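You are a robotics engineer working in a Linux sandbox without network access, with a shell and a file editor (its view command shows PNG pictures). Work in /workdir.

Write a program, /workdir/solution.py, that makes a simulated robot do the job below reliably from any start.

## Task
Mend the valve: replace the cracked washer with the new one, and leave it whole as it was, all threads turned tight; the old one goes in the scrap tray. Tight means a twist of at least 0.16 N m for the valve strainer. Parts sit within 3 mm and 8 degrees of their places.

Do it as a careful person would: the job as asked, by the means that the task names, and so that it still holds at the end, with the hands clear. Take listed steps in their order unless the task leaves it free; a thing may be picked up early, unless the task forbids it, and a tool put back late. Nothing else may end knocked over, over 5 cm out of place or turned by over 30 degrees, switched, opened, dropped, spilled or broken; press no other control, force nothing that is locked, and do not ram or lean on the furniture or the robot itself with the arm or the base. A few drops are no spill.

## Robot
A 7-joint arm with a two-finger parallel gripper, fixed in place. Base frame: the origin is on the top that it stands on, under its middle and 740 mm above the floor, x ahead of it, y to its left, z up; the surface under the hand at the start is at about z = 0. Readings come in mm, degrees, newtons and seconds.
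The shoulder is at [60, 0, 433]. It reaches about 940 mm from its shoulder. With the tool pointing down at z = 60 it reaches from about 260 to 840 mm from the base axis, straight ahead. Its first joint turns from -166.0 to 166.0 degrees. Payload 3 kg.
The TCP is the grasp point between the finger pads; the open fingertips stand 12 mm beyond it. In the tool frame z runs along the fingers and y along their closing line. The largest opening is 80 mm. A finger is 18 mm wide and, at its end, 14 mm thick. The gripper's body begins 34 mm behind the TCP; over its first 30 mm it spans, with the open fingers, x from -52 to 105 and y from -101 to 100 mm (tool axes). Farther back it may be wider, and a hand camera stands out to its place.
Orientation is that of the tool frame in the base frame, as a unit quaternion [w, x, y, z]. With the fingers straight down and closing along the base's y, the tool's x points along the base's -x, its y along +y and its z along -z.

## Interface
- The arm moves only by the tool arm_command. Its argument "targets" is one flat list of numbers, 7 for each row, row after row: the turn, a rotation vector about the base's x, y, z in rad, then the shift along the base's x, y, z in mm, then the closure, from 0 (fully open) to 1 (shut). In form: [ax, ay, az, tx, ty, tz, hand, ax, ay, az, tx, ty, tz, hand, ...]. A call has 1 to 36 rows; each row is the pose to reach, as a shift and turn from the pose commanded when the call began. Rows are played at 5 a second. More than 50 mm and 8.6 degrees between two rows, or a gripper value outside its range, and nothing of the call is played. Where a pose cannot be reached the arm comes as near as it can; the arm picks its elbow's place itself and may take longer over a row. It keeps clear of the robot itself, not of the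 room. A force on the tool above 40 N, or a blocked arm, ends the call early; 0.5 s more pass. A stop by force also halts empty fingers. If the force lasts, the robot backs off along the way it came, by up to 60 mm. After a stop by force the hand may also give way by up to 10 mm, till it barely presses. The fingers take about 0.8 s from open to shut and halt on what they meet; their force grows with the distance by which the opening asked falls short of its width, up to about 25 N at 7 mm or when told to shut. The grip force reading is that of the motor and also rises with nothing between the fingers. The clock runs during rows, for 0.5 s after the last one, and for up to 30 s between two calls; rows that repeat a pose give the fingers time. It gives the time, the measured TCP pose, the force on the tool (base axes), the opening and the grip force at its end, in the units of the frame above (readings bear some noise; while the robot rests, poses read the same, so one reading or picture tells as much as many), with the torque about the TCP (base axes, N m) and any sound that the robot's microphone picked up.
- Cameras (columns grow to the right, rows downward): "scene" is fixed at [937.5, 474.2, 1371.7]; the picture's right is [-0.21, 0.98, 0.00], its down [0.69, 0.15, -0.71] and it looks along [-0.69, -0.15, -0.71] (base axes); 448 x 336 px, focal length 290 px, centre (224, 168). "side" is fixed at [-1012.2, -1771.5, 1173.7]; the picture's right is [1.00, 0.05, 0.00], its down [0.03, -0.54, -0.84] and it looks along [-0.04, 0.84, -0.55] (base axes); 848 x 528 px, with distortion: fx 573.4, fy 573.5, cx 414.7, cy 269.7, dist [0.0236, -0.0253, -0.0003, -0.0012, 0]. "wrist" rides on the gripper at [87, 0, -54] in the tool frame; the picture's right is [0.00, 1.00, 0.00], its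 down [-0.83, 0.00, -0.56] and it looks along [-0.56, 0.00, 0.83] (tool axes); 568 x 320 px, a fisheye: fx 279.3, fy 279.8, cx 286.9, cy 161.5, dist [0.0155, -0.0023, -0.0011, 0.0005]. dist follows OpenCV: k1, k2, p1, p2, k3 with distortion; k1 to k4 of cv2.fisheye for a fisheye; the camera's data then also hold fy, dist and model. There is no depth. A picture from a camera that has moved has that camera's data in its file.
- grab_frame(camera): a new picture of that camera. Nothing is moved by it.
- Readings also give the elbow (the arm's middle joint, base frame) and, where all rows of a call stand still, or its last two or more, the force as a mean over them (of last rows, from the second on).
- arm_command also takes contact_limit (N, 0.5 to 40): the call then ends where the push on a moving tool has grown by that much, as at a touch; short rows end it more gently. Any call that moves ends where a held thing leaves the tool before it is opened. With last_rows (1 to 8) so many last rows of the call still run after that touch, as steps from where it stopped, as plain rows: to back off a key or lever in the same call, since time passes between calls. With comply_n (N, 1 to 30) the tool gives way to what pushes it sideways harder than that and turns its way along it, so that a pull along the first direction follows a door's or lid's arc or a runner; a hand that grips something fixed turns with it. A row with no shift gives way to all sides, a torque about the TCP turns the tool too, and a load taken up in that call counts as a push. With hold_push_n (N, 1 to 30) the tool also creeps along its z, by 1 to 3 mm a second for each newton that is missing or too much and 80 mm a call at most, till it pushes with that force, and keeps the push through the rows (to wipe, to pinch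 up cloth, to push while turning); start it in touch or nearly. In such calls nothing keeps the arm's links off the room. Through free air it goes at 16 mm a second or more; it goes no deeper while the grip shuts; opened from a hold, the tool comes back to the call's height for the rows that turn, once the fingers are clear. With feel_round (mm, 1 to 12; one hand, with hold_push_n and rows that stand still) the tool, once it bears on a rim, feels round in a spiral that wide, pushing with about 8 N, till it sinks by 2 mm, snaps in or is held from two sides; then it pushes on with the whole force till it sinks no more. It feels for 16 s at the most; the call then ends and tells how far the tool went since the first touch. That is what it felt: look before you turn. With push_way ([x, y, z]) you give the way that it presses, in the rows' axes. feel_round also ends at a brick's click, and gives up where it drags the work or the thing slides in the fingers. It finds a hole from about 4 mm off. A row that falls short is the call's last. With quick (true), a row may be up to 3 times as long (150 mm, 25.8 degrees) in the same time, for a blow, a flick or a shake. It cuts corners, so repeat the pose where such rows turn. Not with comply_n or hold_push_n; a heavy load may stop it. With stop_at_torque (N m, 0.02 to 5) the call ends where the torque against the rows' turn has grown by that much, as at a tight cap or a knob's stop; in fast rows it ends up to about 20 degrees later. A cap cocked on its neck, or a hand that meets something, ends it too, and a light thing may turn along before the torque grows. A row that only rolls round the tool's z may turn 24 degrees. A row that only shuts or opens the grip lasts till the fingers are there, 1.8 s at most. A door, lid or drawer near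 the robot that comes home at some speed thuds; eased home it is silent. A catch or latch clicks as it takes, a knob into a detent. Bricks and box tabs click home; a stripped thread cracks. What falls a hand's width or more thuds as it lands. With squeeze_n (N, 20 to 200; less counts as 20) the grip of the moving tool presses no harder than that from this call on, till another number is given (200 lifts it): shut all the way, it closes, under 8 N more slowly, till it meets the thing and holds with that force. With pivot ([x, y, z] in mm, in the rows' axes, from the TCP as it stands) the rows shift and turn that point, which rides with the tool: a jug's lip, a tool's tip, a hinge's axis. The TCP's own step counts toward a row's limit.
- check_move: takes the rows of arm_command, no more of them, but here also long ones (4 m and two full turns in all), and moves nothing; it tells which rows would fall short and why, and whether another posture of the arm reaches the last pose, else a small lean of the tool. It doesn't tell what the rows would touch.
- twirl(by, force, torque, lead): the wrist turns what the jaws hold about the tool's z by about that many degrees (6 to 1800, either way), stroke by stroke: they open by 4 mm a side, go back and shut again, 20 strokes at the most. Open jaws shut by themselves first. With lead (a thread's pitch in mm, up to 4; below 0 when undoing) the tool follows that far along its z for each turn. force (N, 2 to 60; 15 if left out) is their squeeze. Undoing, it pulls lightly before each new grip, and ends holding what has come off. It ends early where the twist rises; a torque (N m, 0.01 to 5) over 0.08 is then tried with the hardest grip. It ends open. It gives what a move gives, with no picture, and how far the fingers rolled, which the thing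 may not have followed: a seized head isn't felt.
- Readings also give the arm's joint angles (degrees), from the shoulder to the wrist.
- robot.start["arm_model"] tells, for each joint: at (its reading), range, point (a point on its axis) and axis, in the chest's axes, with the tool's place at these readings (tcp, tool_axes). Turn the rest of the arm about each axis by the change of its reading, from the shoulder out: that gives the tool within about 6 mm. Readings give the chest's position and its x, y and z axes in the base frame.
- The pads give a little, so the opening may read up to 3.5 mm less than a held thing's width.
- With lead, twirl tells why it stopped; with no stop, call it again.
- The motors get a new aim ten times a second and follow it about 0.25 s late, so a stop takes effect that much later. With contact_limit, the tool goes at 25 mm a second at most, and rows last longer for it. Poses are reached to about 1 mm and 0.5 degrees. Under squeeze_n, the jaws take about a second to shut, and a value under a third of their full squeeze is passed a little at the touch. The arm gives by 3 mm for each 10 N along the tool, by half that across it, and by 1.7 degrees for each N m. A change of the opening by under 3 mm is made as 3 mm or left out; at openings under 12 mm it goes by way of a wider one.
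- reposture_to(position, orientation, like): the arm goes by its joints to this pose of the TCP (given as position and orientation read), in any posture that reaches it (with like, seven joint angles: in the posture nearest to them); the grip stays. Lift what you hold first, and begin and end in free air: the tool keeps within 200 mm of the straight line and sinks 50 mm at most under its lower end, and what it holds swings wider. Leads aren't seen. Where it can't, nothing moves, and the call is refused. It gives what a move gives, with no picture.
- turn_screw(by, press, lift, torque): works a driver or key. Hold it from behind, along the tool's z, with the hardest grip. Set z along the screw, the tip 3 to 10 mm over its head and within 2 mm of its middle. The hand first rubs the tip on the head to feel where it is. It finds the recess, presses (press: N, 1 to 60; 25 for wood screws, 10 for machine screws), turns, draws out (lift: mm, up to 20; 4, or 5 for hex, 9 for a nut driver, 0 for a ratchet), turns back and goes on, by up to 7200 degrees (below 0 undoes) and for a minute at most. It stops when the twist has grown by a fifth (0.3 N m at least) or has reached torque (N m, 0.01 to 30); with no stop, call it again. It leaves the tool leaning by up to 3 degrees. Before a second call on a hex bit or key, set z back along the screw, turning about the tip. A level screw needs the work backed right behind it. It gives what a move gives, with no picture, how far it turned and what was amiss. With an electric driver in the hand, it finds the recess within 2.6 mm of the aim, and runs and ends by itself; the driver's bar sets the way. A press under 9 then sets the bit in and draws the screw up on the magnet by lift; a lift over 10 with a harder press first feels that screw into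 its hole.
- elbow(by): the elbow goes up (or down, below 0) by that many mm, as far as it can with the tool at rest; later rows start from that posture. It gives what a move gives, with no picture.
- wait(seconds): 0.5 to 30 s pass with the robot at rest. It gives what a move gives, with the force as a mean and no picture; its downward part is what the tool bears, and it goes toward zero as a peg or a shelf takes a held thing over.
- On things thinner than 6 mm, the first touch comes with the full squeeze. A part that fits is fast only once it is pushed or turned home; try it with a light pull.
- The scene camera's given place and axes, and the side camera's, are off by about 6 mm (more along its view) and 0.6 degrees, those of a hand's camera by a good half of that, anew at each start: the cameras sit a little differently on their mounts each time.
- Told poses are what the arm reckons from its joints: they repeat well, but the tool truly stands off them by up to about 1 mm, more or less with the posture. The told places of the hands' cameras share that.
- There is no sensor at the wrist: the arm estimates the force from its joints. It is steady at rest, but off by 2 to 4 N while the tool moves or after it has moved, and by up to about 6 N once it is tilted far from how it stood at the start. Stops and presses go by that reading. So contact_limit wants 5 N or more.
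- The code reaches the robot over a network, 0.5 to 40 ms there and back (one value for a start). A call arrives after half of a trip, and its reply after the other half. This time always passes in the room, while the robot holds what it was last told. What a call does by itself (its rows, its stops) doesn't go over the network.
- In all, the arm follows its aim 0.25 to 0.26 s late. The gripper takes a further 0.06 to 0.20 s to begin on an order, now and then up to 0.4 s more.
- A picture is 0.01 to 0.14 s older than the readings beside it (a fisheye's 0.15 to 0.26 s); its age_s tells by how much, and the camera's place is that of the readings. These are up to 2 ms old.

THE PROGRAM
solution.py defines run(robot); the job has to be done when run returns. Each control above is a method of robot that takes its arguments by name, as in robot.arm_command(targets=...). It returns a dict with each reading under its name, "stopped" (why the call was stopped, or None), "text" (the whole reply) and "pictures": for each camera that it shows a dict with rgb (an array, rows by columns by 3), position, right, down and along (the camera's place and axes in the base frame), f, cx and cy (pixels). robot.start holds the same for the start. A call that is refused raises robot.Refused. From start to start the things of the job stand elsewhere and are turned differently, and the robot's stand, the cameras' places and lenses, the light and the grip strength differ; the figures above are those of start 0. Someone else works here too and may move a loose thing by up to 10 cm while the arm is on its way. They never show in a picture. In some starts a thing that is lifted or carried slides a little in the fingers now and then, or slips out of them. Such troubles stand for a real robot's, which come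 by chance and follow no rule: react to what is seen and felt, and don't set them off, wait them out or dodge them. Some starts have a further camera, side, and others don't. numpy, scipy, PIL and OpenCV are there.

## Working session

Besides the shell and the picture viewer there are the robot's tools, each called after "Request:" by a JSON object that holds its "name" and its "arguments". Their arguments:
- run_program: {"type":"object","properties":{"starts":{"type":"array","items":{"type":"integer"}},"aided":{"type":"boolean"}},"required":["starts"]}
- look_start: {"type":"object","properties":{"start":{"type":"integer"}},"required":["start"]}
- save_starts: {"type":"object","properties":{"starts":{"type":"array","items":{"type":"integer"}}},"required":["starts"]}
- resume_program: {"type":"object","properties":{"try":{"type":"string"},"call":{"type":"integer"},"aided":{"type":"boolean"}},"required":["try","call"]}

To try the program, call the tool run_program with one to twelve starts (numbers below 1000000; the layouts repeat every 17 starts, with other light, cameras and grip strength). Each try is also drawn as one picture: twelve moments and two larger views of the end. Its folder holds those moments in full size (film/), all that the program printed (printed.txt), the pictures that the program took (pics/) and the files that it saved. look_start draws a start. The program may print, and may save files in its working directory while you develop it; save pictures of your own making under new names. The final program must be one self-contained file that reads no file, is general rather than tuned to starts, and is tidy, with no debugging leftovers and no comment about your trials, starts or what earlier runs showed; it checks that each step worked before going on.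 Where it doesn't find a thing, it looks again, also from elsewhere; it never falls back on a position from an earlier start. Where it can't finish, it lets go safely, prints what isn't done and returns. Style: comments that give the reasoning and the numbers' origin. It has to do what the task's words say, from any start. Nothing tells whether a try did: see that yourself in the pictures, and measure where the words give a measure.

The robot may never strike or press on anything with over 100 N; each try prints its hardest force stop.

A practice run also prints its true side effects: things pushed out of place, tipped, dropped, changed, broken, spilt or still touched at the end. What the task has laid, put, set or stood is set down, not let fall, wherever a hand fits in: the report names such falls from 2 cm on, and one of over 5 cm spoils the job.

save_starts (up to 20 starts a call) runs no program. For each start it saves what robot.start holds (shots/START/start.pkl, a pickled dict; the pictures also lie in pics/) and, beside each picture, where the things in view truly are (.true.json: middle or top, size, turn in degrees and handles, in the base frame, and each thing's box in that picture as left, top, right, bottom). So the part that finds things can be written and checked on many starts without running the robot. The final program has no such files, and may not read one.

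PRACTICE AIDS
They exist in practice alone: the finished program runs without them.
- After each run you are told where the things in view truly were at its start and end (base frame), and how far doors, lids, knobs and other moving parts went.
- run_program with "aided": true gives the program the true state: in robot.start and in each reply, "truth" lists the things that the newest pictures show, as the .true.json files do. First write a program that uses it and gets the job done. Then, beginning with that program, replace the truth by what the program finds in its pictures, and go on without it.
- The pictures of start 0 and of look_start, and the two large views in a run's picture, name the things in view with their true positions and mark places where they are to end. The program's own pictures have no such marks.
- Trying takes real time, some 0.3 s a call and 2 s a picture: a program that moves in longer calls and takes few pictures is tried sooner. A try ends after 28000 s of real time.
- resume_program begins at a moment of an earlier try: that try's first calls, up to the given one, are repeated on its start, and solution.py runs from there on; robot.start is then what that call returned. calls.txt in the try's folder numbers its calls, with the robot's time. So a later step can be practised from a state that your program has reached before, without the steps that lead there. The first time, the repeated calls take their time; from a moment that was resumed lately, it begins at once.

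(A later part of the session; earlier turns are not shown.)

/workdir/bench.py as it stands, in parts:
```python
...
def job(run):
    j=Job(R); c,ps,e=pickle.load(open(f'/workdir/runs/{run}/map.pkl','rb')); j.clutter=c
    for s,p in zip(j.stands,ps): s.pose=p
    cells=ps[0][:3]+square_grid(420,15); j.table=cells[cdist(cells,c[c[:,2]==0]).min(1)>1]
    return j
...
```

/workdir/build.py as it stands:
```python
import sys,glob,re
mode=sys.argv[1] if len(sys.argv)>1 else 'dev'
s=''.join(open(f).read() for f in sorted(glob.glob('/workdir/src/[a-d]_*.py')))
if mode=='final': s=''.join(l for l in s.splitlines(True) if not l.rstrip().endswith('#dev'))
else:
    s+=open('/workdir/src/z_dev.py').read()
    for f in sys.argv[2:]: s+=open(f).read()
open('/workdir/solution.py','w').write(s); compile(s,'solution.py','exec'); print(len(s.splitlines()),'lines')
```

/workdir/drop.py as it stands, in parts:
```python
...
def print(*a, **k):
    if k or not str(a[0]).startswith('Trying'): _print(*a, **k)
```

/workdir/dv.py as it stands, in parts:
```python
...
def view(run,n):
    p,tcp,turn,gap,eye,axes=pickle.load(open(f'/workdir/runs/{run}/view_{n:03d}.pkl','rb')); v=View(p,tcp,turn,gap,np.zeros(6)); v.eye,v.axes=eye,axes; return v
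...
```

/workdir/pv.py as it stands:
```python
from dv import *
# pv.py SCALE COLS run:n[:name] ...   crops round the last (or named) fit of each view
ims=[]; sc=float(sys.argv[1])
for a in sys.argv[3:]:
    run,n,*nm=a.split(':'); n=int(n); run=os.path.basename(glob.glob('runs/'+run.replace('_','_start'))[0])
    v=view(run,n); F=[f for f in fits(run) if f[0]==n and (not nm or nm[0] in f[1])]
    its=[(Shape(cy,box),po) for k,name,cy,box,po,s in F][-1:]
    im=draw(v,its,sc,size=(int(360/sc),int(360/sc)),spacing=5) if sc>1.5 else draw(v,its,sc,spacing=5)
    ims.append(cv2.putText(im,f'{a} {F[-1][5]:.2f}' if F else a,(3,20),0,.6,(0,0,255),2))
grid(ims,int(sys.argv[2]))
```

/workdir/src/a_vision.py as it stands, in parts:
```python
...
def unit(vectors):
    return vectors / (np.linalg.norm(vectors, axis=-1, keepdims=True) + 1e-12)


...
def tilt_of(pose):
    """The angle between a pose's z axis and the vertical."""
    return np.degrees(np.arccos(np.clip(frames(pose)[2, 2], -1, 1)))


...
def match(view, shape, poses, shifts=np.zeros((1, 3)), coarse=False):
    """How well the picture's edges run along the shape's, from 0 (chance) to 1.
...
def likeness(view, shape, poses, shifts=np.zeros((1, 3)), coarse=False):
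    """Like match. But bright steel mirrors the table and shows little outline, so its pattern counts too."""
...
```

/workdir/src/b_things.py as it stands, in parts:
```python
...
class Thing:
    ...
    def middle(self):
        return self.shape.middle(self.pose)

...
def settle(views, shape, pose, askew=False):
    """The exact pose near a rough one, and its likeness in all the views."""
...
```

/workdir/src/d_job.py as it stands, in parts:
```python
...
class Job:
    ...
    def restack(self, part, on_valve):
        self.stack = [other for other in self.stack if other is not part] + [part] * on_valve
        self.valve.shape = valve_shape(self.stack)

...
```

```bash
cd /workdir && head -c 29000 src/d_job.py
```

```text
# ---------------------------------------------------------------------------------------------
# The job.

CLEAR = 140  # what travels above this height passes over the valve, the tallest thing of the job
HIGH = 420  # from here the hand may swing about: the leaflet, 265 mm high, is the tallest thing around
LEAD = 2  # the strainer's thread rises by this much a turn
ASKEW = (0, 20, 45, 76, 104)  # tilts to start from for a part that sticks, leans or hangs on something


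class CannotFinish(Exception):
    pass


@dataclass
class Option:
    """A pose that the hand might take."""
    cost: float
    tcp: np.ndarray
    attitude: tuple
    gap: float
    width: float = 0.0  # of the part between the fingers


def lookout(bearing):
    """A pose from which the camera overlooks the table at a bearing."""
    return at(SHOULDER + 370 * heading(bearing), HIGH + 30), (0, 12, 0)


def upright_angles(axis):
    """The pitch and roll that stand an axis, given in the tool frame, upright."""
    return np.degrees(np.arctan2(axis[0], -axis[2])), np.degrees(np.arcsin(np.clip(axis[1], -1, 1)))


def sight_blocked(points, target, line):
    """Whether some of the points stand above a line of sight that leads from a target to the camera."""
    share = (points - target)[:, :2] @ line[:2] / (line[:2] @ line[:2])
    off = points - target - share[:, None] * line
    return ((share > 0) & (share < 1) & (np.hypot(off[:, 0], off[:, 1]) < 15) & (off[:, 2] > 0)).any()


class Job:
    def __init__(self, robot):
        self.hand = Hand(robot)
        self.old_washer = Thing("cracked washer", WASHER, "grey", 0.45, tilts=(0, 90), seat=75.6, hold=6.5, width=33, ledge=1.5)
        self.new_washer = Thing("new washer", WASHER, "red", 0.45, tilts=(0, 90), seat=75.6, hold=6.5, width=33, ledge=1.5, close_to=30)
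        self.poppet = Thing("poppet", POPPET, "brass", 0.45, tilts=(0, 127, 180), seat=84.7, hold=12.5, width=17, ledge=5.6)
        self.spring = Thing("spring", SPRING, "grey", 0.36, tilts=(0, 90), seat=100.6, hold=18, width=13.5, ledge=6, play=2.2)
        self.strainer = Thing("strainer", STRAINER, "grey", 0.34, tilts=(0, 90, 180), seat=57.7, hold=55, width=52)
        self.stack = [self.old_washer, self.poppet, self.spring, self.strainer]
        self.parts = [*self.stack, self.new_washer]
        self.valve = Thing("valve", valve_shape(self.stack), "any", 0.48, floor=PLATE[2])
        self.dish = Thing("dish", Shape(box=(140, 130, 10)), "blue", 0.55, floor=4)
        self.tray = Thing("scrap tray", Shape(box=(110, 110, 25)), "dark", 0.45, floor=4)
        self.stands = [self.valve, self.dish, self.tray]
        self.clutter = np.zeros((0, 3))  # points on other things, and where the table isn't bare
        self.table = np.zeros((0, 3))  # points where it is bare or bears the things of the job
        self.failed_grasps = []
        self.tight = False

    # What is where.

    def floor(self, points):
        """The height at which a part would rest at each of the points."""
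        heights = np.zeros(len(points))
        for stand in self.stands:
            heights[stand.covers(points)] = stand.floor
        return heights

    def obstacles(self, *left_out):
        """Points on everything that the hand must not touch."""
        left_out = (*left_out, *self.stack, self.hand.part)
        clouds = [thing.shape.cloud(thing.pose) for thing in self.stands + self.parts if thing not in left_out]
        if self.valve not in left_out:
            clouds.append(BODY.cloud(self.valve.pose))
        return np.concatenate([self.clutter, *clouds])

    def obstacles_over(self, point, *left_out):
        """Those that matter to a hand at a point. On its axis, the valve is what it works on."""
        if apart(point, self.valve.pose) < 8:
            left_out += (self.valve,)
        points = self.obstacles(*left_out)
        return points[points[:, 2] > max(point[2] - 1, 1)]

    def on_valve(self, part):
        return bool(apart(part.pose, self.valve.pose) < 8 and part.pose[2] > part.seat - 3)

    def restack(self, part, on_valve):
        self.stack = [other for other in self.stack if other is not part] + [part] * on_valve
        self.valve.shape = valve_shape(self.stack)

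    def look_for(self, thing):
        view = self.hand.look()
        view.screens = [(part.shape, part.pose) for part in self.parts if part not in (thing, *self.stack)]
        return view

    def rough_poses(self, thing, view, tilt, askew, centre, reach):
        cell = 12 * np.linalg.norm(view.eye - centre) / view.picture["f"]
        places, poses = at(centre, 0) + square_grid(reach, cell), []
        if thing in self.parts:
            places = places[(cdist(places, self.table).min(1) < 40) & (np.abs(apart(places, SHOULDER) - 480) < 300)]
            places = places[(cdist(view.project(places), view.busy) > 10).all(1)]
            places[:, 2] = self.floor(places)
            if apart(self.valve.pose, centre) < reach and tilt < 90:
                # It may be on its seat, or have stuck anywhere up the stem.
                column = self.valve.pose[:3] + np.arange(thing.seat, STEM_TOP)[:, None] * UP
                poses = candidates(view, thing.shape, tilt, column[3:], 22 if tilt else 2, 1) if askew else [pose_at(column[0])]
        if tilt or not askew:
            poses += candidates(view, thing.shape, tilt, places, cell, 2 + int(reach / 25))
        if thing in self.stands and thing.pose is not None:  # most likely it hasn't turned
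            poses += [np.r_[pose[:3], thing.pose[3:]] for pose in poses[:1]]
        return poses

    def likeness_needed(self, thing, pose):
        """Less will do where the thing was left, and on the bare table, where chance gives under 0.18."""
        middle = thing.shape.middle(pose)
        if thing in self.parts and not self.floor(middle[None])[0]:
            if apart(self.obstacles(thing), middle).min() > thing.shape.size / 2 + 15:
                return 0.6 * thing.least_match
        return thing.least_match * (0.7 if thing.left_at(pose) else 1)

    def sightings(self, thing, views, centre, reach):
        """The poses within reach of a point at which the views show a thing, the best first."""
        found = []
        for tilt, askew in [*product(thing.tilts, [False]), *product(ASKEW if thing in self.parts else (), [True])]:
            if askew and any(score > thing.least_match + 0.12 for score, _ in found):
                break
            for rough in [pose for view in views for pose in self.rough_poses(thing, view, tilt, askew, centre, reach)]:
                score, pose = settle(views, thing.shape, rough, askew)
                log_try(views, thing, pose, score, centre)  #dev
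                tints = ("any", *(tint(view, thing.shape, pose) for view in views))
                if thing.tint in tints and score > self.likeness_needed(thing, pose):
                    found.append((score, pose))
        if thing is self.tray:  # the valve's plate is as dark and nearly as large
            found = [fit for fit in found if apart(fit[1], self.valve.pose) > 60]
        log_tries(found)  #dev
        return distinct(thing.shape, [pose for _, pose in sorted(found, key=lambda fit: -fit[0])], thing.shape.size, 3)

    def find(self, thing, views, centre, reach):
        """Notes the best such pose, and tells whether there is one."""
        poses = self.sightings(thing, views, centre, reach)
        if poses:
            thing.pose = poses[0]
        return bool(poses)

    def survey(self):
        """Finds the valve, calibrates the camera on it and maps what stands around it."""
        hand = self.hand
        hand.open(80)
        first = np.clip(azimuth(hand.aim), -75, 75)
        bearings = first + np.array([0, -40, 40, -80, 80, -120, 120, -160, 160, -20, 20, -60, 60, 0])
        hand.unhook(*lookout(first))
        for bearing in bearings[np.abs(bearings) <= 115]:
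            try:
                hand.move_high(*lookout(bearing))
                if self.find(self.valve, [hand.look()], at(SHOULDER + 480 * heading(bearing), 0), 350):
                    pairs = self.look_around()
                    self.calibrate_camera()
                    self.map_table(pairs)
                    return
            except Mishap as mishap:
                print(f"Looking again: {mishap}.")
        raise CannotFinish("the valve, its dish and the scrap tray weren't all found")

    def look_around(self):
        """Three pairs of views from high above the valve; the two of a pair are 44 mm apart."""
        hand, centre = self.hand, self.valve.pose[:3]
        views = []
        for twist, side in product((-70, 50, 170), (-90, 90)):
            hand.move(at(centre + 22 * heading(azimuth(centre) + twist + side), HIGH), (twist, 8, 0))
            views.append(hand.look())
        return list(zip(views[::2], views[1::2]))

    def calibrate_camera(self):
        """The camera is some 3 mm off its told place, far more than the parts' play on the stem."""
        hand, valve = self.hand, self.valve
        views, poses = [], []
        for twist, height in ((170, 320), (170, 200), (50, 200), (-70, 200), (30, 160)):
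            hand.move(at(valve.pose, height), (twist, 0, 0))
            views.append(hand.look())
            if not self.find(valve, views[-1:], valve.pose[:3], 30):
                raise Mishap("the valve isn't where it seemed to be")
            poses.append(valve.pose)
        error, valve.pose = calibrate(views, valve.shape, poses)
        scores = [match(view, valve.shape, valve.pose[None]).item() for view in views]
        log("calibrated", error[:3], np.degrees(error[3:]), valve.pose, np.array(scores))  #dev
        if min(scores) < valve.least_match:
            raise Mishap("the views of the valve don't agree")
        hand.mount_error = error

    def map_table(self, pairs):
        views, centre = sum(pairs, ()), self.valve.pose[:3]
        for view in views:
            view.mount(self.hand.mount_error)
        for stand in (self.dish, self.tray):
            # Pictures on the leaflet look alike, but don't keep their place from view to view.
            poses = np.array([pose for view in views[::2] for pose in self.sightings(stand, [view], centre, 330)])
            if not len(poses):
                raise Mishap(f"the {stand.name} doesn't show")
            stand.pose = poses[np.argmax(sum(match(view, stand.shape, poses, coarse=True) for view in views))]
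        self.new_washer.pose = pose_at(at(self.dish.pose, self.dish.floor))
        # The table is bare where it has the hue that is commonest round the valve. Shadows change
        # the hue little and take up to two thirds of the light.
        cells = centre + square_grid(420, 15)
        seen = np.array([view.shows(cells, view.project(cells)) for view in views])
        colours = np.log([sample(view.smooth, view.project(cells)) + 3 for view in views])
        colours -= np.median(colours[seen & (apart(cells, centre) < 250)], 0)
        bare = (seen & (np.ptp(colours, axis=-1) < 0.5) & (colours.mean(-1) > -1.1)).sum(0) > 0.5 * seen.sum(0)
        standing = np.concatenate([standing_points(*pair) for pair in pairs])
        for stand in self.stands:
            bare |= stand.covers(cells, 25)
            standing = standing[~stand.covers(standing, 25) | (standing[:, 2] > stand.shape.height + 20)]
        standing = standing[(cdist(standing, standing) < 20).sum(1) > 3]  # lone points are mistracked
        tops = standing[standing[:, 2] > 150] + 50 * UP  # the leaflet's blank margin gives no points
        self.table, self.clutter = cells[bare], np.r_[standing, tops, cells[~bare]]
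        log_map(self)  #dev

    def locate(self, thing):
        """Ends with the hand over the thing and its pose fresh from a close picture."""
        if thing in self.stack:
            thing.pose = pose_at(self.valve.pose[:3] + thing.seat * UP)
        last = thing.pose
        if self.inspect(thing):
            return
        # What is dropped or moved mostly stays within 200 mm; after that comes the next ring.
        ring = [last[:3] + 200 * heading(angle) for angle in range(0, 360, 60)]
        tall = self.clutter[self.clutter[:, 2] > 100]
        ring = [centre for centre in ring if apart(self.table, centre).min() < 60 and (apart(tall, centre) > 90).all()]
        for centres, twists in (([last[:3]], (30, 170, -70)), (ring, (30,)), ([last[:3]], (110, -20)), (ring, (170,))):
            checked = []
            for centre, twist in product(centres, twists):
                with suppress(OutOfReach):
                    for pose in self.scan(thing, centre, twist):
                        if all(apart(pose, other) > thing.shape.size for other in checked):
                            thing.pose = pose
                            checked.append(pose)
                            if self.inspect(thing):
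                                return
                thing.pose = last
        raise CannotFinish(f"the {thing.name} wasn't found")

    def scan(self, thing, centre, twist):
        """Where a thing seems to be, seen from well above a point."""
        stop = SHOULDER + np.clip(apart(centre, SHOULDER), 300, 680) * heading(azimuth(centre))
        view = self.look_from([Option(0.02 * z, at(stop, z), (twist, 10, 0), 80) for z in (200, 260, 320, 400)], thing)
        # A stand that was moved has taken its parts along.
        for stand in [self.valve] * (thing in self.parts) + [self.dish] * (thing is self.new_washer):
            known = stand.pose
            if self.find(stand, [view], known[:3], 110) and apart(stand.pose, known) < 10:
                stand.pose = known  # from this far, less is the picture's error
        view.busy = view.project(self.clutter[self.clutter[:, 2] > 0])  # the leaflet has pictures of the parts
        return self.sightings(thing, [view], at(centre, 0), 200)

    def look_from(self, options, thing):
        best = self.choose(options, self.obstacles())
        self.travel(best.tcp, best.attitude)
        return self.look_for(thing)

    def viewpoints(self, thing, anew):
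        """Places for a close look, 45 mm or more above a thing; anew: from another side."""
        hand, middle = self.hand, thing.middle
        points = self.obstacles_over(middle, thing)
        lowest = middle[2] + thing.shape.size / 2 + 45
        if thing in (*self.stands, self.strainer) or apart(middle, self.valve.pose) < 8:
            lowest = self.travel_height()
        for twist, back, rise in product(TWISTS, (0, 40), (0, 45, 95, 160, 240)):
            if not anew or abs((twist - hand.attitude[0]) % 180 - 90) <= 40:
                tcp = at(middle - back * heading(azimuth(middle) + twist), lowest + rise)
                line = tcp + orientation(tcp, (twist, 0, 0)) @ CAMERA - middle
                cost = 0.02 * abs(twist - 30) + 0.05 * (back + rise) + 8 * sight_blocked(points, middle, line)
                if thing.shape.pattern:  # which doesn't show from straight above
                    cost += 0.5 * max(0, 28 - np.degrees(np.arccos(unit(line)[2])))
                yield Option(cost, tcp, (twist, 0, 0), hand.gap)

    def inspect(self, thing):
        """Looks closely at where a thing is thought to be; tells whether it is there.

        One picture does for a thing that stands where it was put. Any other pose may be a shadow,
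        a mirror image or still rolling, so two pictures from different sides have to agree on it.
        """
        if thing in self.stands:
            return self.find(thing, [self.look_from(self.viewpoints(thing, False), thing)], thing.pose[:3], 25)
        views = []
        for _ in range(4):
            before, expected = replace(thing), thing.middle
            views.append(self.look_from(self.viewpoints(thing, bool(views)), thing))
            for stand in self.stands:
                if stand.covers(expected[None])[0]:
                    self.find(stand, views[-1:], stand.pose[:3], 12)
            if not self.find(thing, views[-2:], expected, 20 + thing.shape.size / 2):
                return False
            if before.left_at(thing.pose) or len(views) > 1 and np.linalg.norm(thing.middle - expected) < 20:
                self.restack(thing, self.on_valve(thing))
                return True
        return False

    # Moving the hand.

    def travel_height(self):
        hand = self.hand
        if hand.part:
            return CLEAR + max(20, np.linalg.norm(hand.part.shape.cloud(hand.grasp), axis=1).max())
        return CLEAR + (20 if self.strainer.placed else 60)  # a strainer that slipped may perch on the stem

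    def headroom(self, path, points):
        """By how much the poses have to be raised for the hand to clear the points."""
        for rise in range(0, 300, 20):
            if all(crowding(points, tcp + rise * UP, turn, self.hand.gap) < 6 for tcp, turn in path):
                break
        return rise

    def route(self, tcp, attitude):
        """The legs to a pose: directly if it is close by, else over all that is on the way."""
        hand = self.hand
        if apart(tcp, hand.aim) < 10 and np.abs(np.subtract(attitude, hand.attitude)).max() < 12:
            return [(tcp, attitude)]
        z = max(self.travel_height(), hand.aim[2], tcp[2])
        level = arc(polar(at(hand.aim, z), hand.attitude), polar(at(tcp, z), attitude), 40, 15)
        z += self.headroom(level, self.obstacles())
        up, across = (at(hand.aim, z), hand.attitude), (at(tcp, z), attitude)
        return [up] * bool(z > hand.aim[2] + 5) + [across] * bool(z > tcp[2] + 5) + [(tcp, attitude)]

    def travel(self, tcp, attitude):
        for leg in self.route(tcp, attitude):
            self.hand.move(*leg)

    def choose(self, options, points):
        """The cheapest option that the arm reaches, with its crowding by the points counted in."""
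        queue = [(option.cost, index, False, option) for index, option in enumerate(options)]
        heapify(queue)
        out_of_reach = set()
        while queue:
            cost, index, complete, option = heappop(queue)
            if option.attitude in out_of_reach:
                continue
            if not complete:
                cost += crowding(points, option.tcp, orientation(option.tcp, option.attitude), option.gap)
                heappush(queue, (cost, index, True, option))
            elif self.hand.reaches(self.route(option.tcp, option.attitude)):
                log("plan", float(cost), float(option.cost), option.tcp, np.array(option.attitude), float(option.gap), len(out_of_reach))  #dev
                return option
            else:
                out_of_reach.add(option.attitude)
        raise OutOfReach("the arm doesn't reach there")

    # Moving things.

    def grasps(self, part):
        """The ways to take a part from where it is.

        A lying part is best taken with the hand leaning, so that leaning the other way stands it
        up. Where there is no room for that, it can be taken by its ends and brought into the open.
        """
        foot, axis, height, tilt = part.pose[:3], frames(part.pose)[:, 2], part.shape.height, tilt_of(part.pose)
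        cloud = part.shape.cloud(part.pose)
        ledge = max(cloud[:, 2].min() + 1.5, foot[2] + part.ledge if tilt < 45 else 0)
        if part in self.stack:
            cloud = np.r_[cloud, [self.valve.pose[:3] + STEM_TOP * UP]]
        hold, width = (height - part.hold, 2 * part.shape.cylinders[0][0]) if tilt > 110 else (part.hold, part.width)
        ways = [(foot + hold * axis, axis, width)]
        if 45 < tilt < 110:
            ways.append((part.middle, None, height + 1))
            if 180 not in part.tilts:
                ways.append((foot + (height - hold) * axis, -axis, width))
        failed = [attitude for middle, attitude in self.failed_grasps if np.linalg.norm(middle - part.middle) < 6]
        for twist, pitch in product(TWISTS, (0, -10, -20, -27, 10, 20, 30, 40, 50)):
            turn = orientation(part.middle, (twist, pitch, 0))
            sag = 9 * abs(turn[2, 0]) + (width / 2 + 19) * abs(turn[2, 1])  # of a fingertip's lowest corner
            repeats = sum(abs(twist - before[0]) < 25 and abs(pitch - before[1]) < 15 for before in failed)
            for contact, up, across in ways:
                standing, skew = upright_angles((axis if up is None else up) @ turn)
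                skew = 90 - abs(skew) if up is None else abs(skew)
                if skew > 45:
                    continue
                slanted = (across + 18 * np.sin(np.radians(skew))) / np.cos(np.radians(skew))
                span = min(slanted, max(across, 2 * np.abs((cloud - contact) @ turn[:, 1]).max()))
                # Near the table the hand can lean from -20 to 45 degrees.
                cost = 50 if up is None else 0.6 * abs(standing - np.clip(standing, -20, 45))
                cost += 0.04 * skew ** 2 + 0.3 * abs(pitch) + 0.02 * abs(twist - 30) + 10 * repeats
                for aside, shallow, room in product((0, -5, 5), (0, 3, 5.5), (10, 5)):
                    # The fingertips go as deep as the ledge and the palm, 34 mm back, let them.
                    tcp = contact - aside * turn[:, 0]
                    short = max(0, 12 + (tcp[2] - ledge - sag) / turn[2, 2], ((tcp - cloud) @ turn[:, 2]).max() - 32)
                    short += shallow
                    if short < 13.6:
                        extra = 0.6 * abs(aside) + shallow + 2.5 * max(0, short - 9) + 0.6 * (10 - room)
                        yield Option(cost + extra, tcp - short * turn[:, 2], (twist, pitch, 0), min(span + room, 80), across)

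    def pick(self, part):
        """Takes up a part that has just been located."""
        hand = self.hand
        points = self.obstacles_over(at(part.middle, part.shape.cloud(part.pose)[:, 2].min() + 2), part)
        grasp = self.choose(self.grasps(part), points)
        above = grasp.tcp + 30 * UP
        above += self.headroom([(above, orientation(above, grasp.attitude))], points) * UP
        hand.open(grasp.gap)
        self.travel(at(above, max(above[2], part.shape.cloud(part.pose)[:, 2].max() + 22)), grasp.attitude)
        self.failed_grasps.append((part.middle, grasp.attitude))
        if not hand.feel_to(grasp.tcp[2], step=4, force=8) and hand.aim[2] > grasp.tcp[2] + 2:
            raise Mishap(f"the way down to the {part.name} is blocked")
        if part is self.strainer and part in self.stack and part.pose[2] < part.seat + 16:  # on the neck
            self.unscrew()
        else:
            hand.grip(part, grasp.width)
        self.failed_grasps.pop()
        self.restack(part, False)
        # The valve weighs 22 N: a part that jams on the stem must not lift it.
        lift = max(CLEAR - part.pose[2], 20) if apart(part.middle, self.valve.pose) < 30 else 20
        if not hand.feel_to(hand.aim[2] + lift, step=5, force=10):
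            hand.feel_to(grasp.tcp[2], force=10)
            hand.open(grasp.gap)
            raise Mishap(f"the {part.name} is stuck")

    def carrying(self, point, attitude):
        """The TCP that rests the held part on a point."""
        hand = self.hand
        turn = orientation(point, attitude)
        tilt = np.degrees(np.arccos(np.clip((turn @ frames(hand.grasp))[2, 2], -1, 1)))
        return point + (hand.part.shape.depth(tilt) if tilt > 3 else 0) * UP - turn @ hand.grasp[:3]

    def standing_attitude(self, point):
        """The attitude that stands the held part on a point, as upright as there is room for."""
        hand = self.hand
        axis = frames(hand.grasp)[:, 2]
        pitch, roll = upright_angles(axis) if abs(axis[1]) < 0.5 else (0, 0)
        pitch, roll = np.clip(pitch, -45, 80), np.clip(roll, -8, 8) if abs(pitch) < 20 else 0
        liked = hand.attitude[0] if apart(point, hand.aim) < 60 else 30
        options = []
        for attitude in product(TWISTS, np.linspace(pitch, 0, 1 + int(abs(pitch) / 4)), [roll]):
            tilt = np.degrees(np.arccos(np.clip(orientation(point, attitude)[2] @ axis, -1, 1)))
            cost = 0.6 * tilt + 0.02 * abs(attitude[0] - liked)
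            options.append(Option(cost, self.carrying(point, attitude), attitude, hand.gap + 12))
        return self.choose(options, self.obstacles_over(point + 3 * UP)).attitude

    def free_spot(self, part):
        """A place on the bare table near the valve where the hand can work on every thing."""
        spots = self.table[(np.abs(apart(self.table, SHOULDER) - 480) < 160) & (self.floor(self.table) == 0)]
        points = self.obstacles()
        distances = cdist(spots[:, :2], points[:, :2])
        # The gripper's body reaches out 110 mm, from 45 mm over the table on.
        tall = (points[:, 2] > 40) | ((part.shape.height > 40) & (points[:, 2] > 5))
        cramped = np.maximum(np.where(tall, 125, 60) - distances, 0).max(1)
        # Where the bare table ends may be its edge, over which a part that slips could roll.
        exposed = np.maximum(130 - distances[:, points[:, 2] == 0], 0).max(1, initial=0)
        return spots[np.argmin(8 * cramped + exposed + apart(spots, self.valve.pose))]

    def let_go(self):
        hand = self.hand
        hand.part.placed = True
        hand.open(min(hand.width + 12, 80))

    def set_down(self, spot):
        hand, part = self.hand, self.hand.part
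        attitude = self.standing_attitude(spot)
        self.travel(self.carrying(spot + 28 * UP, attitude), attitude)
        hand.look()
        attitude = self.standing_attitude(spot)
        self.travel(self.carrying(spot + 15 * UP, attitude), attitude)
        z = self.carrying(spot, attitude)[2] - 0.5
        if not hand.feel_to(z) and hand.aim[2] > z + 10:
            self.clutter = np.r_[self.clutter, [spot]]
            raise Mishap(f"something lies where the {part.name} was to stand")
        self.let_go()
        hand.move(hand.aim + 35 * UP, step=15)

    def park(self, part):
        self.set_down(self.free_spot(part))

    def scrap(self, part):
        self.locate(self.tray)
        self.set_down(at(self.tray.pose, self.tray.floor))

    def held_well(self, part):
        """Whether the grasp is fit for threading. Only the spring has play enough for a leaning hand."""
        pitch, roll = upright_angles(frames(self.hand.grasp)[:, 2])
        overlap = 12 - part.shape.cloud(self.hand.grasp)[:, 2].min()
        return overlap > 3 and abs(roll) < 8 and (-48 < pitch < 83 if part is self.spring else abs(pitch) < 15)

    def fit(self, part):
        """Threads the held part over the stem and leaves it on its seat, else parks it for a new grip."""
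        hand = self.hand
        # After two tries by sight it feels around. The pictures are least sure along their view.
        for ahead, aside in ((0, 0), (0, 0), (1, 0), (-1, 0), (0, 1), (0, -1), (2, 0), (-2, 0)):
            if not self.held_well(part):
                break
            self.locate(self.valve)
            if not self.held_well(part):
                break
            attitude = self.standing_attitude(self.valve.pose[:3] + part.seat * UP)
            forward = heading(azimuth(self.valve.pose) + attitude[0])
            axis = self.valve.pose[:3] + part.play * (ahead * forward + aside * np.cross(UP, forward))
            touch = self.carrying(axis + STEM_TOP * UP, attitude)
            seated = touch[2] - STEM_TOP + part.seat
            self.travel(touch + 10 * UP, attitude)
            if part is self.strainer:
                # Its thread takes it 6 mm over its seat; off centre it stands on the neck, 12 mm over.
                hand.feel_to(seated + 5)
                threaded = hand.aim[2] < seated + 8.5
            else:
                threaded = hand.feel_to(touch[2] - 6, step=1.5, force=5)
                if threaded:
                    # With the TCP 34 mm under the stem's top the palm would meet it.
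                    hand.feel_to(max(seated + 0.3, axis[2] + STEM_TOP - 32.5), force=8)
            if threaded:
                self.let_go()
                self.restack(part, True)
                if part is self.strainer:
                    self.screw()
                hand.move(at(hand.aim, self.travel_height()), step=15)
                return
            log("MISS", part.name, loud=True)  #dev
            hand.feel_to(touch[2] + 8, step=5, force=10)
        self.park(part)

    def unscrew(self):
        """Turns the strainer back, stroke by stroke, till a light pull lifts it."""
        hand, strainer, axis = self.hand, self.strainer, self.hand.aim
        binds, self.tight = not strainer.placed, False
        for _ in range(12):
            hand.move(at(axis, hand.aim[2]), (-50, 0, 0))
            hand.grip(strainer, strainer.width)
            # One that fell onto the neck is wedged and would drag the valve round; a pull frees it.
            if binds and self.lifts_off():
                return
            binds = not hand.try_move(hand.aim + LEAD * 210 / 360 * UP, (160, 0, 0), stop_at_torque=0.35)
   
```

```bash
cd /workdir && tail -c +28700 src/d_job.py; cat t25.py; cat sm.sh; cat t30.py | head -40
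```

```text
trainer, strainer.width)
            # One that fell onto the neck is wedged and would drag the valve round; a pull frees it.
            if binds and self.lifts_off():
                return
            binds = not hand.try_move(hand.aim + LEAD * 210 / 360 * UP, (160, 0, 0), stop_at_torque=0.35)
            if strainer.pose[2] > strainer.seat + 5 and self.lifts_off():
                return
            hand.open(strainer.width + 14)
        raise Mishap("the strainer doesn't come off")

    def lifts_off(self):
        """A pull that is too light to lift the valve; tells whether the strainer came along."""
        start = self.hand.aim
        free = self.hand.try_move(start + 12 * UP, step=2, contact_limit=8)
        if not free:
            self.hand.move(start)
        return free

    def screw(self):
        """Runs the strainer down its three turns of thread and tightens it."""
        hand, strainer = self.hand, self.strainer
        seated = self.valve.pose[:3] + (strainer.seat + strainer.hold) * UP
        # Long strokes stop short of the seat, since the loose valve would turn along at 0.5 N m.
        for _ in range(4):
            hand.move(at(seated, hand.aim[2]), (150, 0, 0))
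            hand.grip(strainer, strainer.width)
            free = hand.try_move(hand.aim - LEAD * 220 / 360 * UP, (-70, 0, 0), stop_at_torque=0.35)
            self.let_go()
            if not free:
                break
        # 0.3 N m is the 0.16 asked for plus the reading's error. It is tight for sure once that
        # torque comes again without the fingers rolling any farther.
        for _ in range(6):
            hand.move(seated, (60, 0, 0))
            reply = hand.twirl(by=500, force=20, lead=LEAD, torque=0.3)
            if "torque asked" in reply["text"] and abs(reply["fingers rolled"]) < 30:
                self.tight = True
                return
        raise Mishap("the strainer doesn't come tight")

    # The steps.

    def transfer(self, part, deliver, arrived):
        """Brings a part to its place, until a look at it shows that it has arrived."""
        for _ in range(14):
            log("=====", part.name, deliver.__name__)  #dev
            try:
                if self.hand.contortion > 75:
                    self.hand.move_high(at(SHOULDER + 550 * heading(azimuth(self.valve.pose)), HIGH), (30, 0, 0))
                if not self.hand.part:
                    self.locate(part)
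                    if arrived(part):
                        part.placed = True
                        return
                    self.pick(part)
                deliver(part)
            except Mishap as mishap:
                print(f"Trying again: {mishap}.")
                log("MISHAP", mishap)  #dev
                self.back_off()
                if not self.hand.part and not part.placed:
                    self.note_fall(part)
        raise CannotFinish(f"the {part.name} didn't get to its place")

    def note_fall(self, part):
        """The first place to look for a part that slipped is straight below."""
        self.restack(part, False)
        below = at(part.middle, part.seat if self.on_valve(part) else self.floor(part.middle[None])[0])
        part.pose = pose_at(below)

    def back_off(self):
        hand = self.hand
        # Fingers that are shut on the stem, or on a strainer still in its thread, would lift the valve.
        if hand.closure == 1 and hand.part in (None, *self.stack):
            hand.open(np.clip(hand.gap + 12, 30, 80))
        hand.try_move(at(hand.aim, max(hand.aim[2] + 10, self.travel_height())), tuple(hand.coordinates()[3:]), step=15)

    def parked(self, part):
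        return part not in self.stack and not self.floor(part.middle[None])[0]

    def scrapped(self, part):
        # One that slipped into the tray is set down anew, unless the fingers can't get at it.
        tries = sum(np.linalg.norm(middle - part.middle) < 20 for middle, _ in self.failed_grasps)
        return self.tray.covers(part.middle[None], -8)[0] and (part.placed or tries >= 2)

    def seated(self, part):
        # The spring is too loose on the stem to stick, and its picture is unsure by a coil (5 mm).
        height, tilt = (6, 15) if part is self.spring else (2, 6)
        in_place = part in self.stack and abs(part.pose[2] - self.valve.pose[2] - part.seat) < height and tilt_of(part.pose) < tilt
        return in_place and part.placed and (self.tight or part is not self.strainer)

    def steps(self):
        """In the leaflet's order: what each does, its part, how it is delivered and how checked."""
        return [("take off the strainer", self.strainer, self.park, self.parked),
                ("take off the spring", self.spring, self.park, self.parked),
                ("take off the poppet", self.poppet, self.park, self.parked),
                ("scrap the cracked washer", self.old_washer, self.scrap, self.scrapped),
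                ("fit the new washer", self.new_washer, self.fit, self.seated),
                ("refit the poppet", self.poppet, self.fit, self.seated),
                ("refit the spring", self.spring, self.fit, self.seated),
                ("screw the strainer tight", self.strainer, self.fit, self.seated)]

    def withdraw(self):
        """Sets down what the hand still holds, and takes the hand clear."""
        try:
            if self.hand.part:
                self.park(self.hand.part)
        except Mishap as mishap:
            print(f"While letting go: {mishap}.")
        self.back_off()
        self.hand.try_move(at(self.hand.aim, max(self.hand.aim[2], 300)))


def run(robot):
    job = Job(robot)
    steps = job.steps()
    try:
        job.survey()
        while steps:
            job.transfer(*steps[0][1:])
            del steps[0]
        print("The valve is mended.")
    except (CannotFinish, Mishap, robot.Refused) as trouble:
        print(f"Stopped: {trouble}. Not done: {', '.join(step[0] for step in steps)}.")
        log("STOPPED", trouble)  #dev
    job.withdraw()
from bench import *
for run,c,N in (('035_start19',(175,555,26),([46],[46,47],[57,58])),('020_start15',(434,206,36),([13],[14,16]))):
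  j=job(run); th=j.strainer; j.restack(th,False); j.new_washer.pose=j.dish.pose; th.placed=False
  for ns in N:
    vs=[view(run,n) for n in ns]; t0=time.process_time()
    ps=j.sightings(th,vs,np.array(c,float),57)
    print(ns,[(th.shape.middle(p).round(),p[:3].round(),tilt_of(p).round(),[likeness(v,th.shape,p[None]).item().__round__(2) for v in vs]) for p in ps],round(time.process_time()-t0,1))
# sm.sh RUN... : events only
for r in "$@"; do for d in runs/$r*; do echo "## $d"; grep -E "^(MISS|MISHAP|STOP|FORCED|plan [0-9]{2,})" $d/log.txt | sed -E 's/ +/ /g; s/ row.*valve off/ off/; s/(\.[0-9])[0-9]/\1/g' | grep -v "isn't in the fingers" | cut -c1-90; done; done
import glob,re,numpy as np,sys
R={}
for d in sorted(sum((glob.glob(f'runs/{p}*') for p in sys.argv[1:]),[])):
    try: L=open(d+'/log.txt').read().split('\n')
    except: continue
    for l in L:
        m=re.match(r'FIT (\d+) ([a-z ]+) (-?[\d.]+) \[(.*?)\] tilt ([\d.]+) .* OK',l)
        if m and int(m[1])>11: R.setdefault((m[2],'high' if float(m[4].split()[2])>50 else 'low', 'up' if float(m[5])<5 else 'tilted'),[]).append((float(m[3]),d[5:8]+'_'+d[14:]+':'+m[1]))
for k,v in sorted(R.items()): print(k,len(v),'median',np.median([x[0] for x in v]).round(2),*[f'{a} {b}' for a,b in sorted(v)[:4]])
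```

```bash
cd /workdir && cat bench.py | head -30; cat > t33.py <<'E'
from bench import *
run='035_start19'
j=job(run); th=j.strainer; j.restack(th,False); j.new_washer.pose=j.dish.pose; th.placed=False
mid=np.array([182,561,32.]); foot=np.array([203,590,40.])
ax=unit(mid-foot); 
yaw=np.degrees(np.arctan2(ax[1],ax[0]))
p=np.r_[mid-36.6*ax,Rotation.from_euler('ZY',[yaw,102],degrees=True).as_rotvec()]
for n in (46,47,57,58):
    v=view(run,n)
    s,q=settle([v],th.shape,p,True)
    print(n,likeness(v,th.shape,p[None]),likeness(v,th.shape,p[None],coarse=True),s,th.shape.middle(q).round(),tilt_of(q).round())
E
python t33.py; python pv.py 1 2 035_19:46 035_19:47 035_19:57 035_19:58
```

```text
import os; os.environ['OMP_NUM_THREADS']=os.environ['OPENBLAS_NUM_THREADS']='1'
from dv import *
import re,multiprocessing as mp
cv2.setNumThreads(0)
class R: start={'position':[400,0,300],'finger_gap':80,'orientation':[0,0,1,0],'grip_force':0,'joint angles':[0]*7}
NAMES={'valve strainer':'strainer','valve spring':'spring','valve poppet':'poppet','cracked washer':'old_washer','new washer':'new_washer'}
def job(run):
    j=Job(R); c,ps,e=pickle.load(open(f'/workdir/runs/{run}/map.pkl','rb')); j.clutter=c
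    for s,p in zip(j.stands,ps): s.pose=p
    cells=ps[0][:3]+square_grid(420,15); j.table=cells[cdist(cells,c[c[:,2]==0]).min(1)>1]
    return j
def cases(runs,key):
    out=[]
    for run in runs:
        j=job(run); known={}
        for l in open(f'/workdir/runs/{run}/log.txt'):
            if l.startswith('TRUTH'):
                t={NAMES[n.strip()]:(np.array(eval(p)),int(a)) for n,p,a in re.findall(r'([a-z ]+) (\[[^]]*\]) (\d+)',l[5:])}
            if l.startswith('LOOK'):
                n=int(l.split()[1])
                if n>12 and key in t:
                    p,tilt=t[key]; v=view(run,n); px=v.project(p); sh=getattr(j,key).shape
                    box=p+np.array(list(product((-1,1),(-1,1),(0,))))*sh.size*.4
                    if np.linalg.norm(v.tcp-p)>45 and np.linalg.norm(v.eye-p)<360 and v.shows(box,v.project(box)).all() and not (apart(p,j.valve.pose)<8 and (apart(v.tcp,p)>50 or key!='strainer')):
                        if not BODY.hides(p-j.valve.pose[:3],v.eye-j.valve.pose[:3],4) or apart(p,j.valve.pose)<8: out.append((run,n,key,p,tilt))
    return out
def one(c):
    run,n,key,p,tilt=c; j=job(run); v=view(run,n); th=getattr(j,key); t0=time.process_time()
    v.busy=v.project(j.clutter[j.clutter[:,2]>0])
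    d=np.linalg.norm(v.eye-p); reach=200 if d>220 else 20+th.shape.size/2
46 [[0.3]] [[0.27]] 0.31756201156525604 [182. 561.  32.] 102.0
47 [[0.2]] [[0.22]] 0.22347747880503616 [184. 558.  32.] 102.0
57 [[0.31]] [[0.28]] 0.32447159749441407 [182. 561.  32.] 102.0
58 [[0.18]] [[0.19]] 0.194859233989163 [184. 558.  32.] 102.0
```

View /workdir/v/m.png

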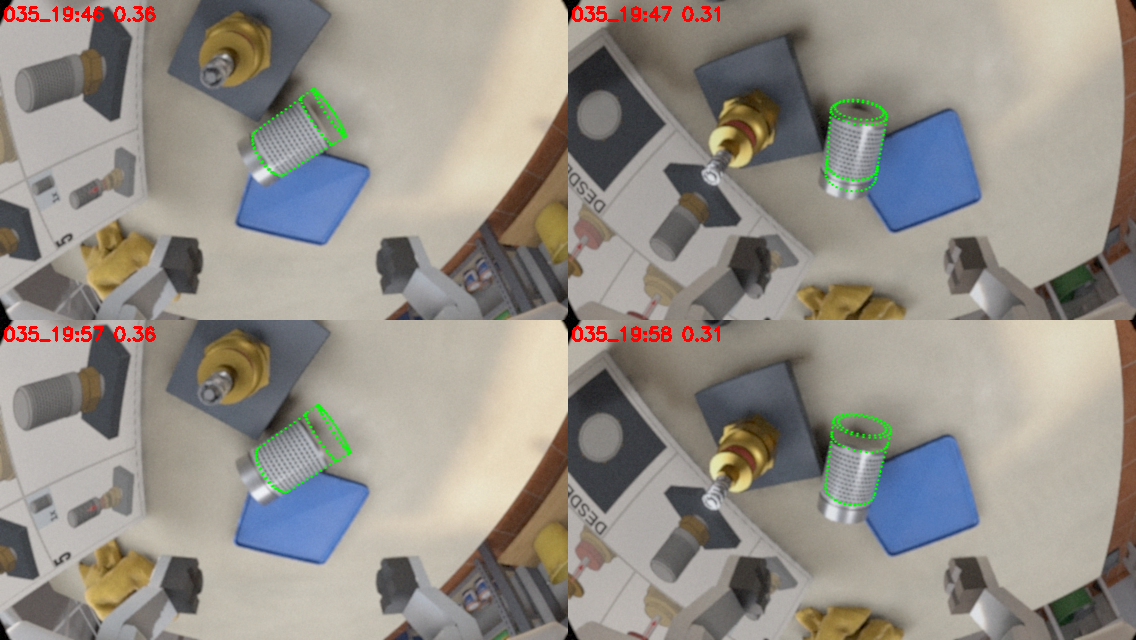

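```bash
cd /workdir && cat dv.py | head -40; cat > t33.py <<'E'
from bench import *
run='035_start19'
j=job(run); th=j.strainer; j.restack(th,False); j.new_washer.pose=j.dish.pose; th.placed=False
mid=np.array([182,561,32.])
vs=[view(run,n) for n in (46,47,57,58)]
res=[]
for yaw in range(0,360,3):
  for tilt in (96,102,108):
    r=Rotation.from_euler('ZY',[yaw,tilt],degrees=True)
    p=np.r_[mid-36.6*r.as_matrix()[:,2],r.as_rotvec()]
    res.append((sum(match(v,th.shape,p[None],coarse=True).item() for v in vs),yaw,tilt,p))
res.sort(key=lambda r:-r[0])
for s,y,t,p in res[:4]:
    s2,q=settle(vs[:2],th.shape,p,True)
    print(round(s,2),y,t,[likeness(v,th.shape,p[None]).item().__round__(2) for v in vs],round(s2,2),th.shape.middle(q).round(),q[:3].round(),tilt_of(q).round(),[match(v,th.shape,q[None]).item().__round__(2) for v in vs])
E
python t33.py
```

```text
import pickle,glob,numpy as np,cv2,time,sys,os
for f in sorted(glob.glob('/workdir/src/[a-d]_*.py')): exec(compile(''.join(l if not l.rstrip().endswith('#dev') else '\n' for l in open(f)),f,'exec'))
np.set_printoptions(precision=2,suppress=True,linewidth=170)
def view(run,n):
    p,tcp,turn,gap,eye,axes=pickle.load(open(f'/workdir/runs/{run}/view_{n:03d}.pkl','rb')); v=View(p,tcp,turn,gap,np.zeros(6)); v.eye,v.axes=eye,axes; return v
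def fits(run):
    f=open(f'/workdir/runs/{run}/fits.pkl','rb'); o=[]
    while True:
        try: o.append(pickle.load(f))
        except EOFError: return o
def draw(v,items,scale=3,crop=None,size=None,spacing=2,gamma=.7):
    im=(255*(v.rgb[:,:,::-1]/255)**gamma).astype(np.uint8); pts=[]
    for sh,po in items:
        _,px,_,seen=v.outline(sh,po[None],spacing); pts.append(px[0][seen[0]])
    if size:
        c=(pts[-1].min(0)+pts[-1].max(0))/2 if pts and len(pts[-1]) else np.array([284,190]); crop=(int(c[0]-size[0]/2),int(c[1]-size[1]/2),*size)
    pts=np.concatenate(pts) if pts else np.zeros((0,2))
    x,y,w,h=crop or (0,0,568,320)
    im=cv2.warpAffine(im,np.array([[scale,0,-x*scale],[0,scale,-y*scale]],float),(int(w*scale),int(h*scale)),flags=cv2.INTER_CUBIC)
    for q in pts: cv2.circle(im,tuple(int(round(k*16)) for k in (q-(x,y))*scale),10,(0,255,0),-1,cv2.LINE_AA,4)
    return im
def grid(ims,cols,out='/workdir/v/m.png'):
    ims=list(ims)
    while len(ims)%cols: ims.append(ims[0]*0)
    cv2.imwrite(out,np.vstack([np.hstack(ims[k:k+cols]) for k in range(0,len(ims),cols)]))
def mapim(run):
    c,ps,e=pickle.load(open(f'/workdir/runs/{run}/map.pkl','rb')); im=np.full((450,450,3),255,np.uint8); o=ps[0][:2]
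    px=lambda p:(int(225-(p[1]-o[1])/2),int(225-(p[0]-o[0])/2))
    for p in c[np.argsort(c[:,2])]: cv2.circle(im,px(p),2,(200,200,200) if p[2]<1 else (255-min(255,int(p[2])),0,min(255,int(p[2]))),-1)
    for p,r in zip(ps,(28,33,27)): cv2.circle(im,px(p),r,(0,160,0),1)
    cv2.circle(im,px((60,0)),170,(0,200,200),1); cv2.circle(im,px((60,0)),300,(0,200,200),1)
    for n,name,cy,box,pose,sc in fits(run):
        if name in('strainer','spring','poppet') and sc>.45: cv2.circle(im,px(pose),int(cy[0][0]/2),(0,0,0),1)
    cv2.putText(im,run,(3,14),0,.5,(0,0,0)); return cv2.rectangle(im,(0,0),(449,449),(0,0,0))
if __name__=='__main__':
    if sys.argv[1]=='map': grid([mapim(r) for r in sys.argv[2:]],min(4,len(sys.argv)-2))
    else:
        run=sys.argv[2]; F=fits(run); ims=[]
        for n in map(int,sys.argv[3:]):
            its=[(Shape(cy,box),po) for k,name,cy,box,po,sc in F if k==n]
0.85 225 102 [0.37, 0.25, 0.39, 0.22] 0.26 [182. 561.  31.] [206. 587.  40.] 103.0 [0.37, 0.28, 0.37, 0.24]
0.8 228 102 [0.35, 0.26, 0.37, 0.22] 0.26 [182. 561.  31.] [206. 587.  39.] 103.0 [0.37, 0.28, 0.38, 0.24]
0.75 222 102 [0.29, 0.24, 0.3, 0.21] 0.26 [182. 561.  31.] [206. 587.  40.] 103.0 [0.37, 0.28, 0.37, 0.24]
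0.73 225 96 [0.32, 0.2, 0.33, 0.17] 0.22 [178. 557.  32.] [202. 584.  36.] 96.0 [0.18, 0.26, 0.17, 0.26]
```

```bash
cd /workdir && cp -r src src_v4 && python build.py dev
```

```text
1409 lines
```

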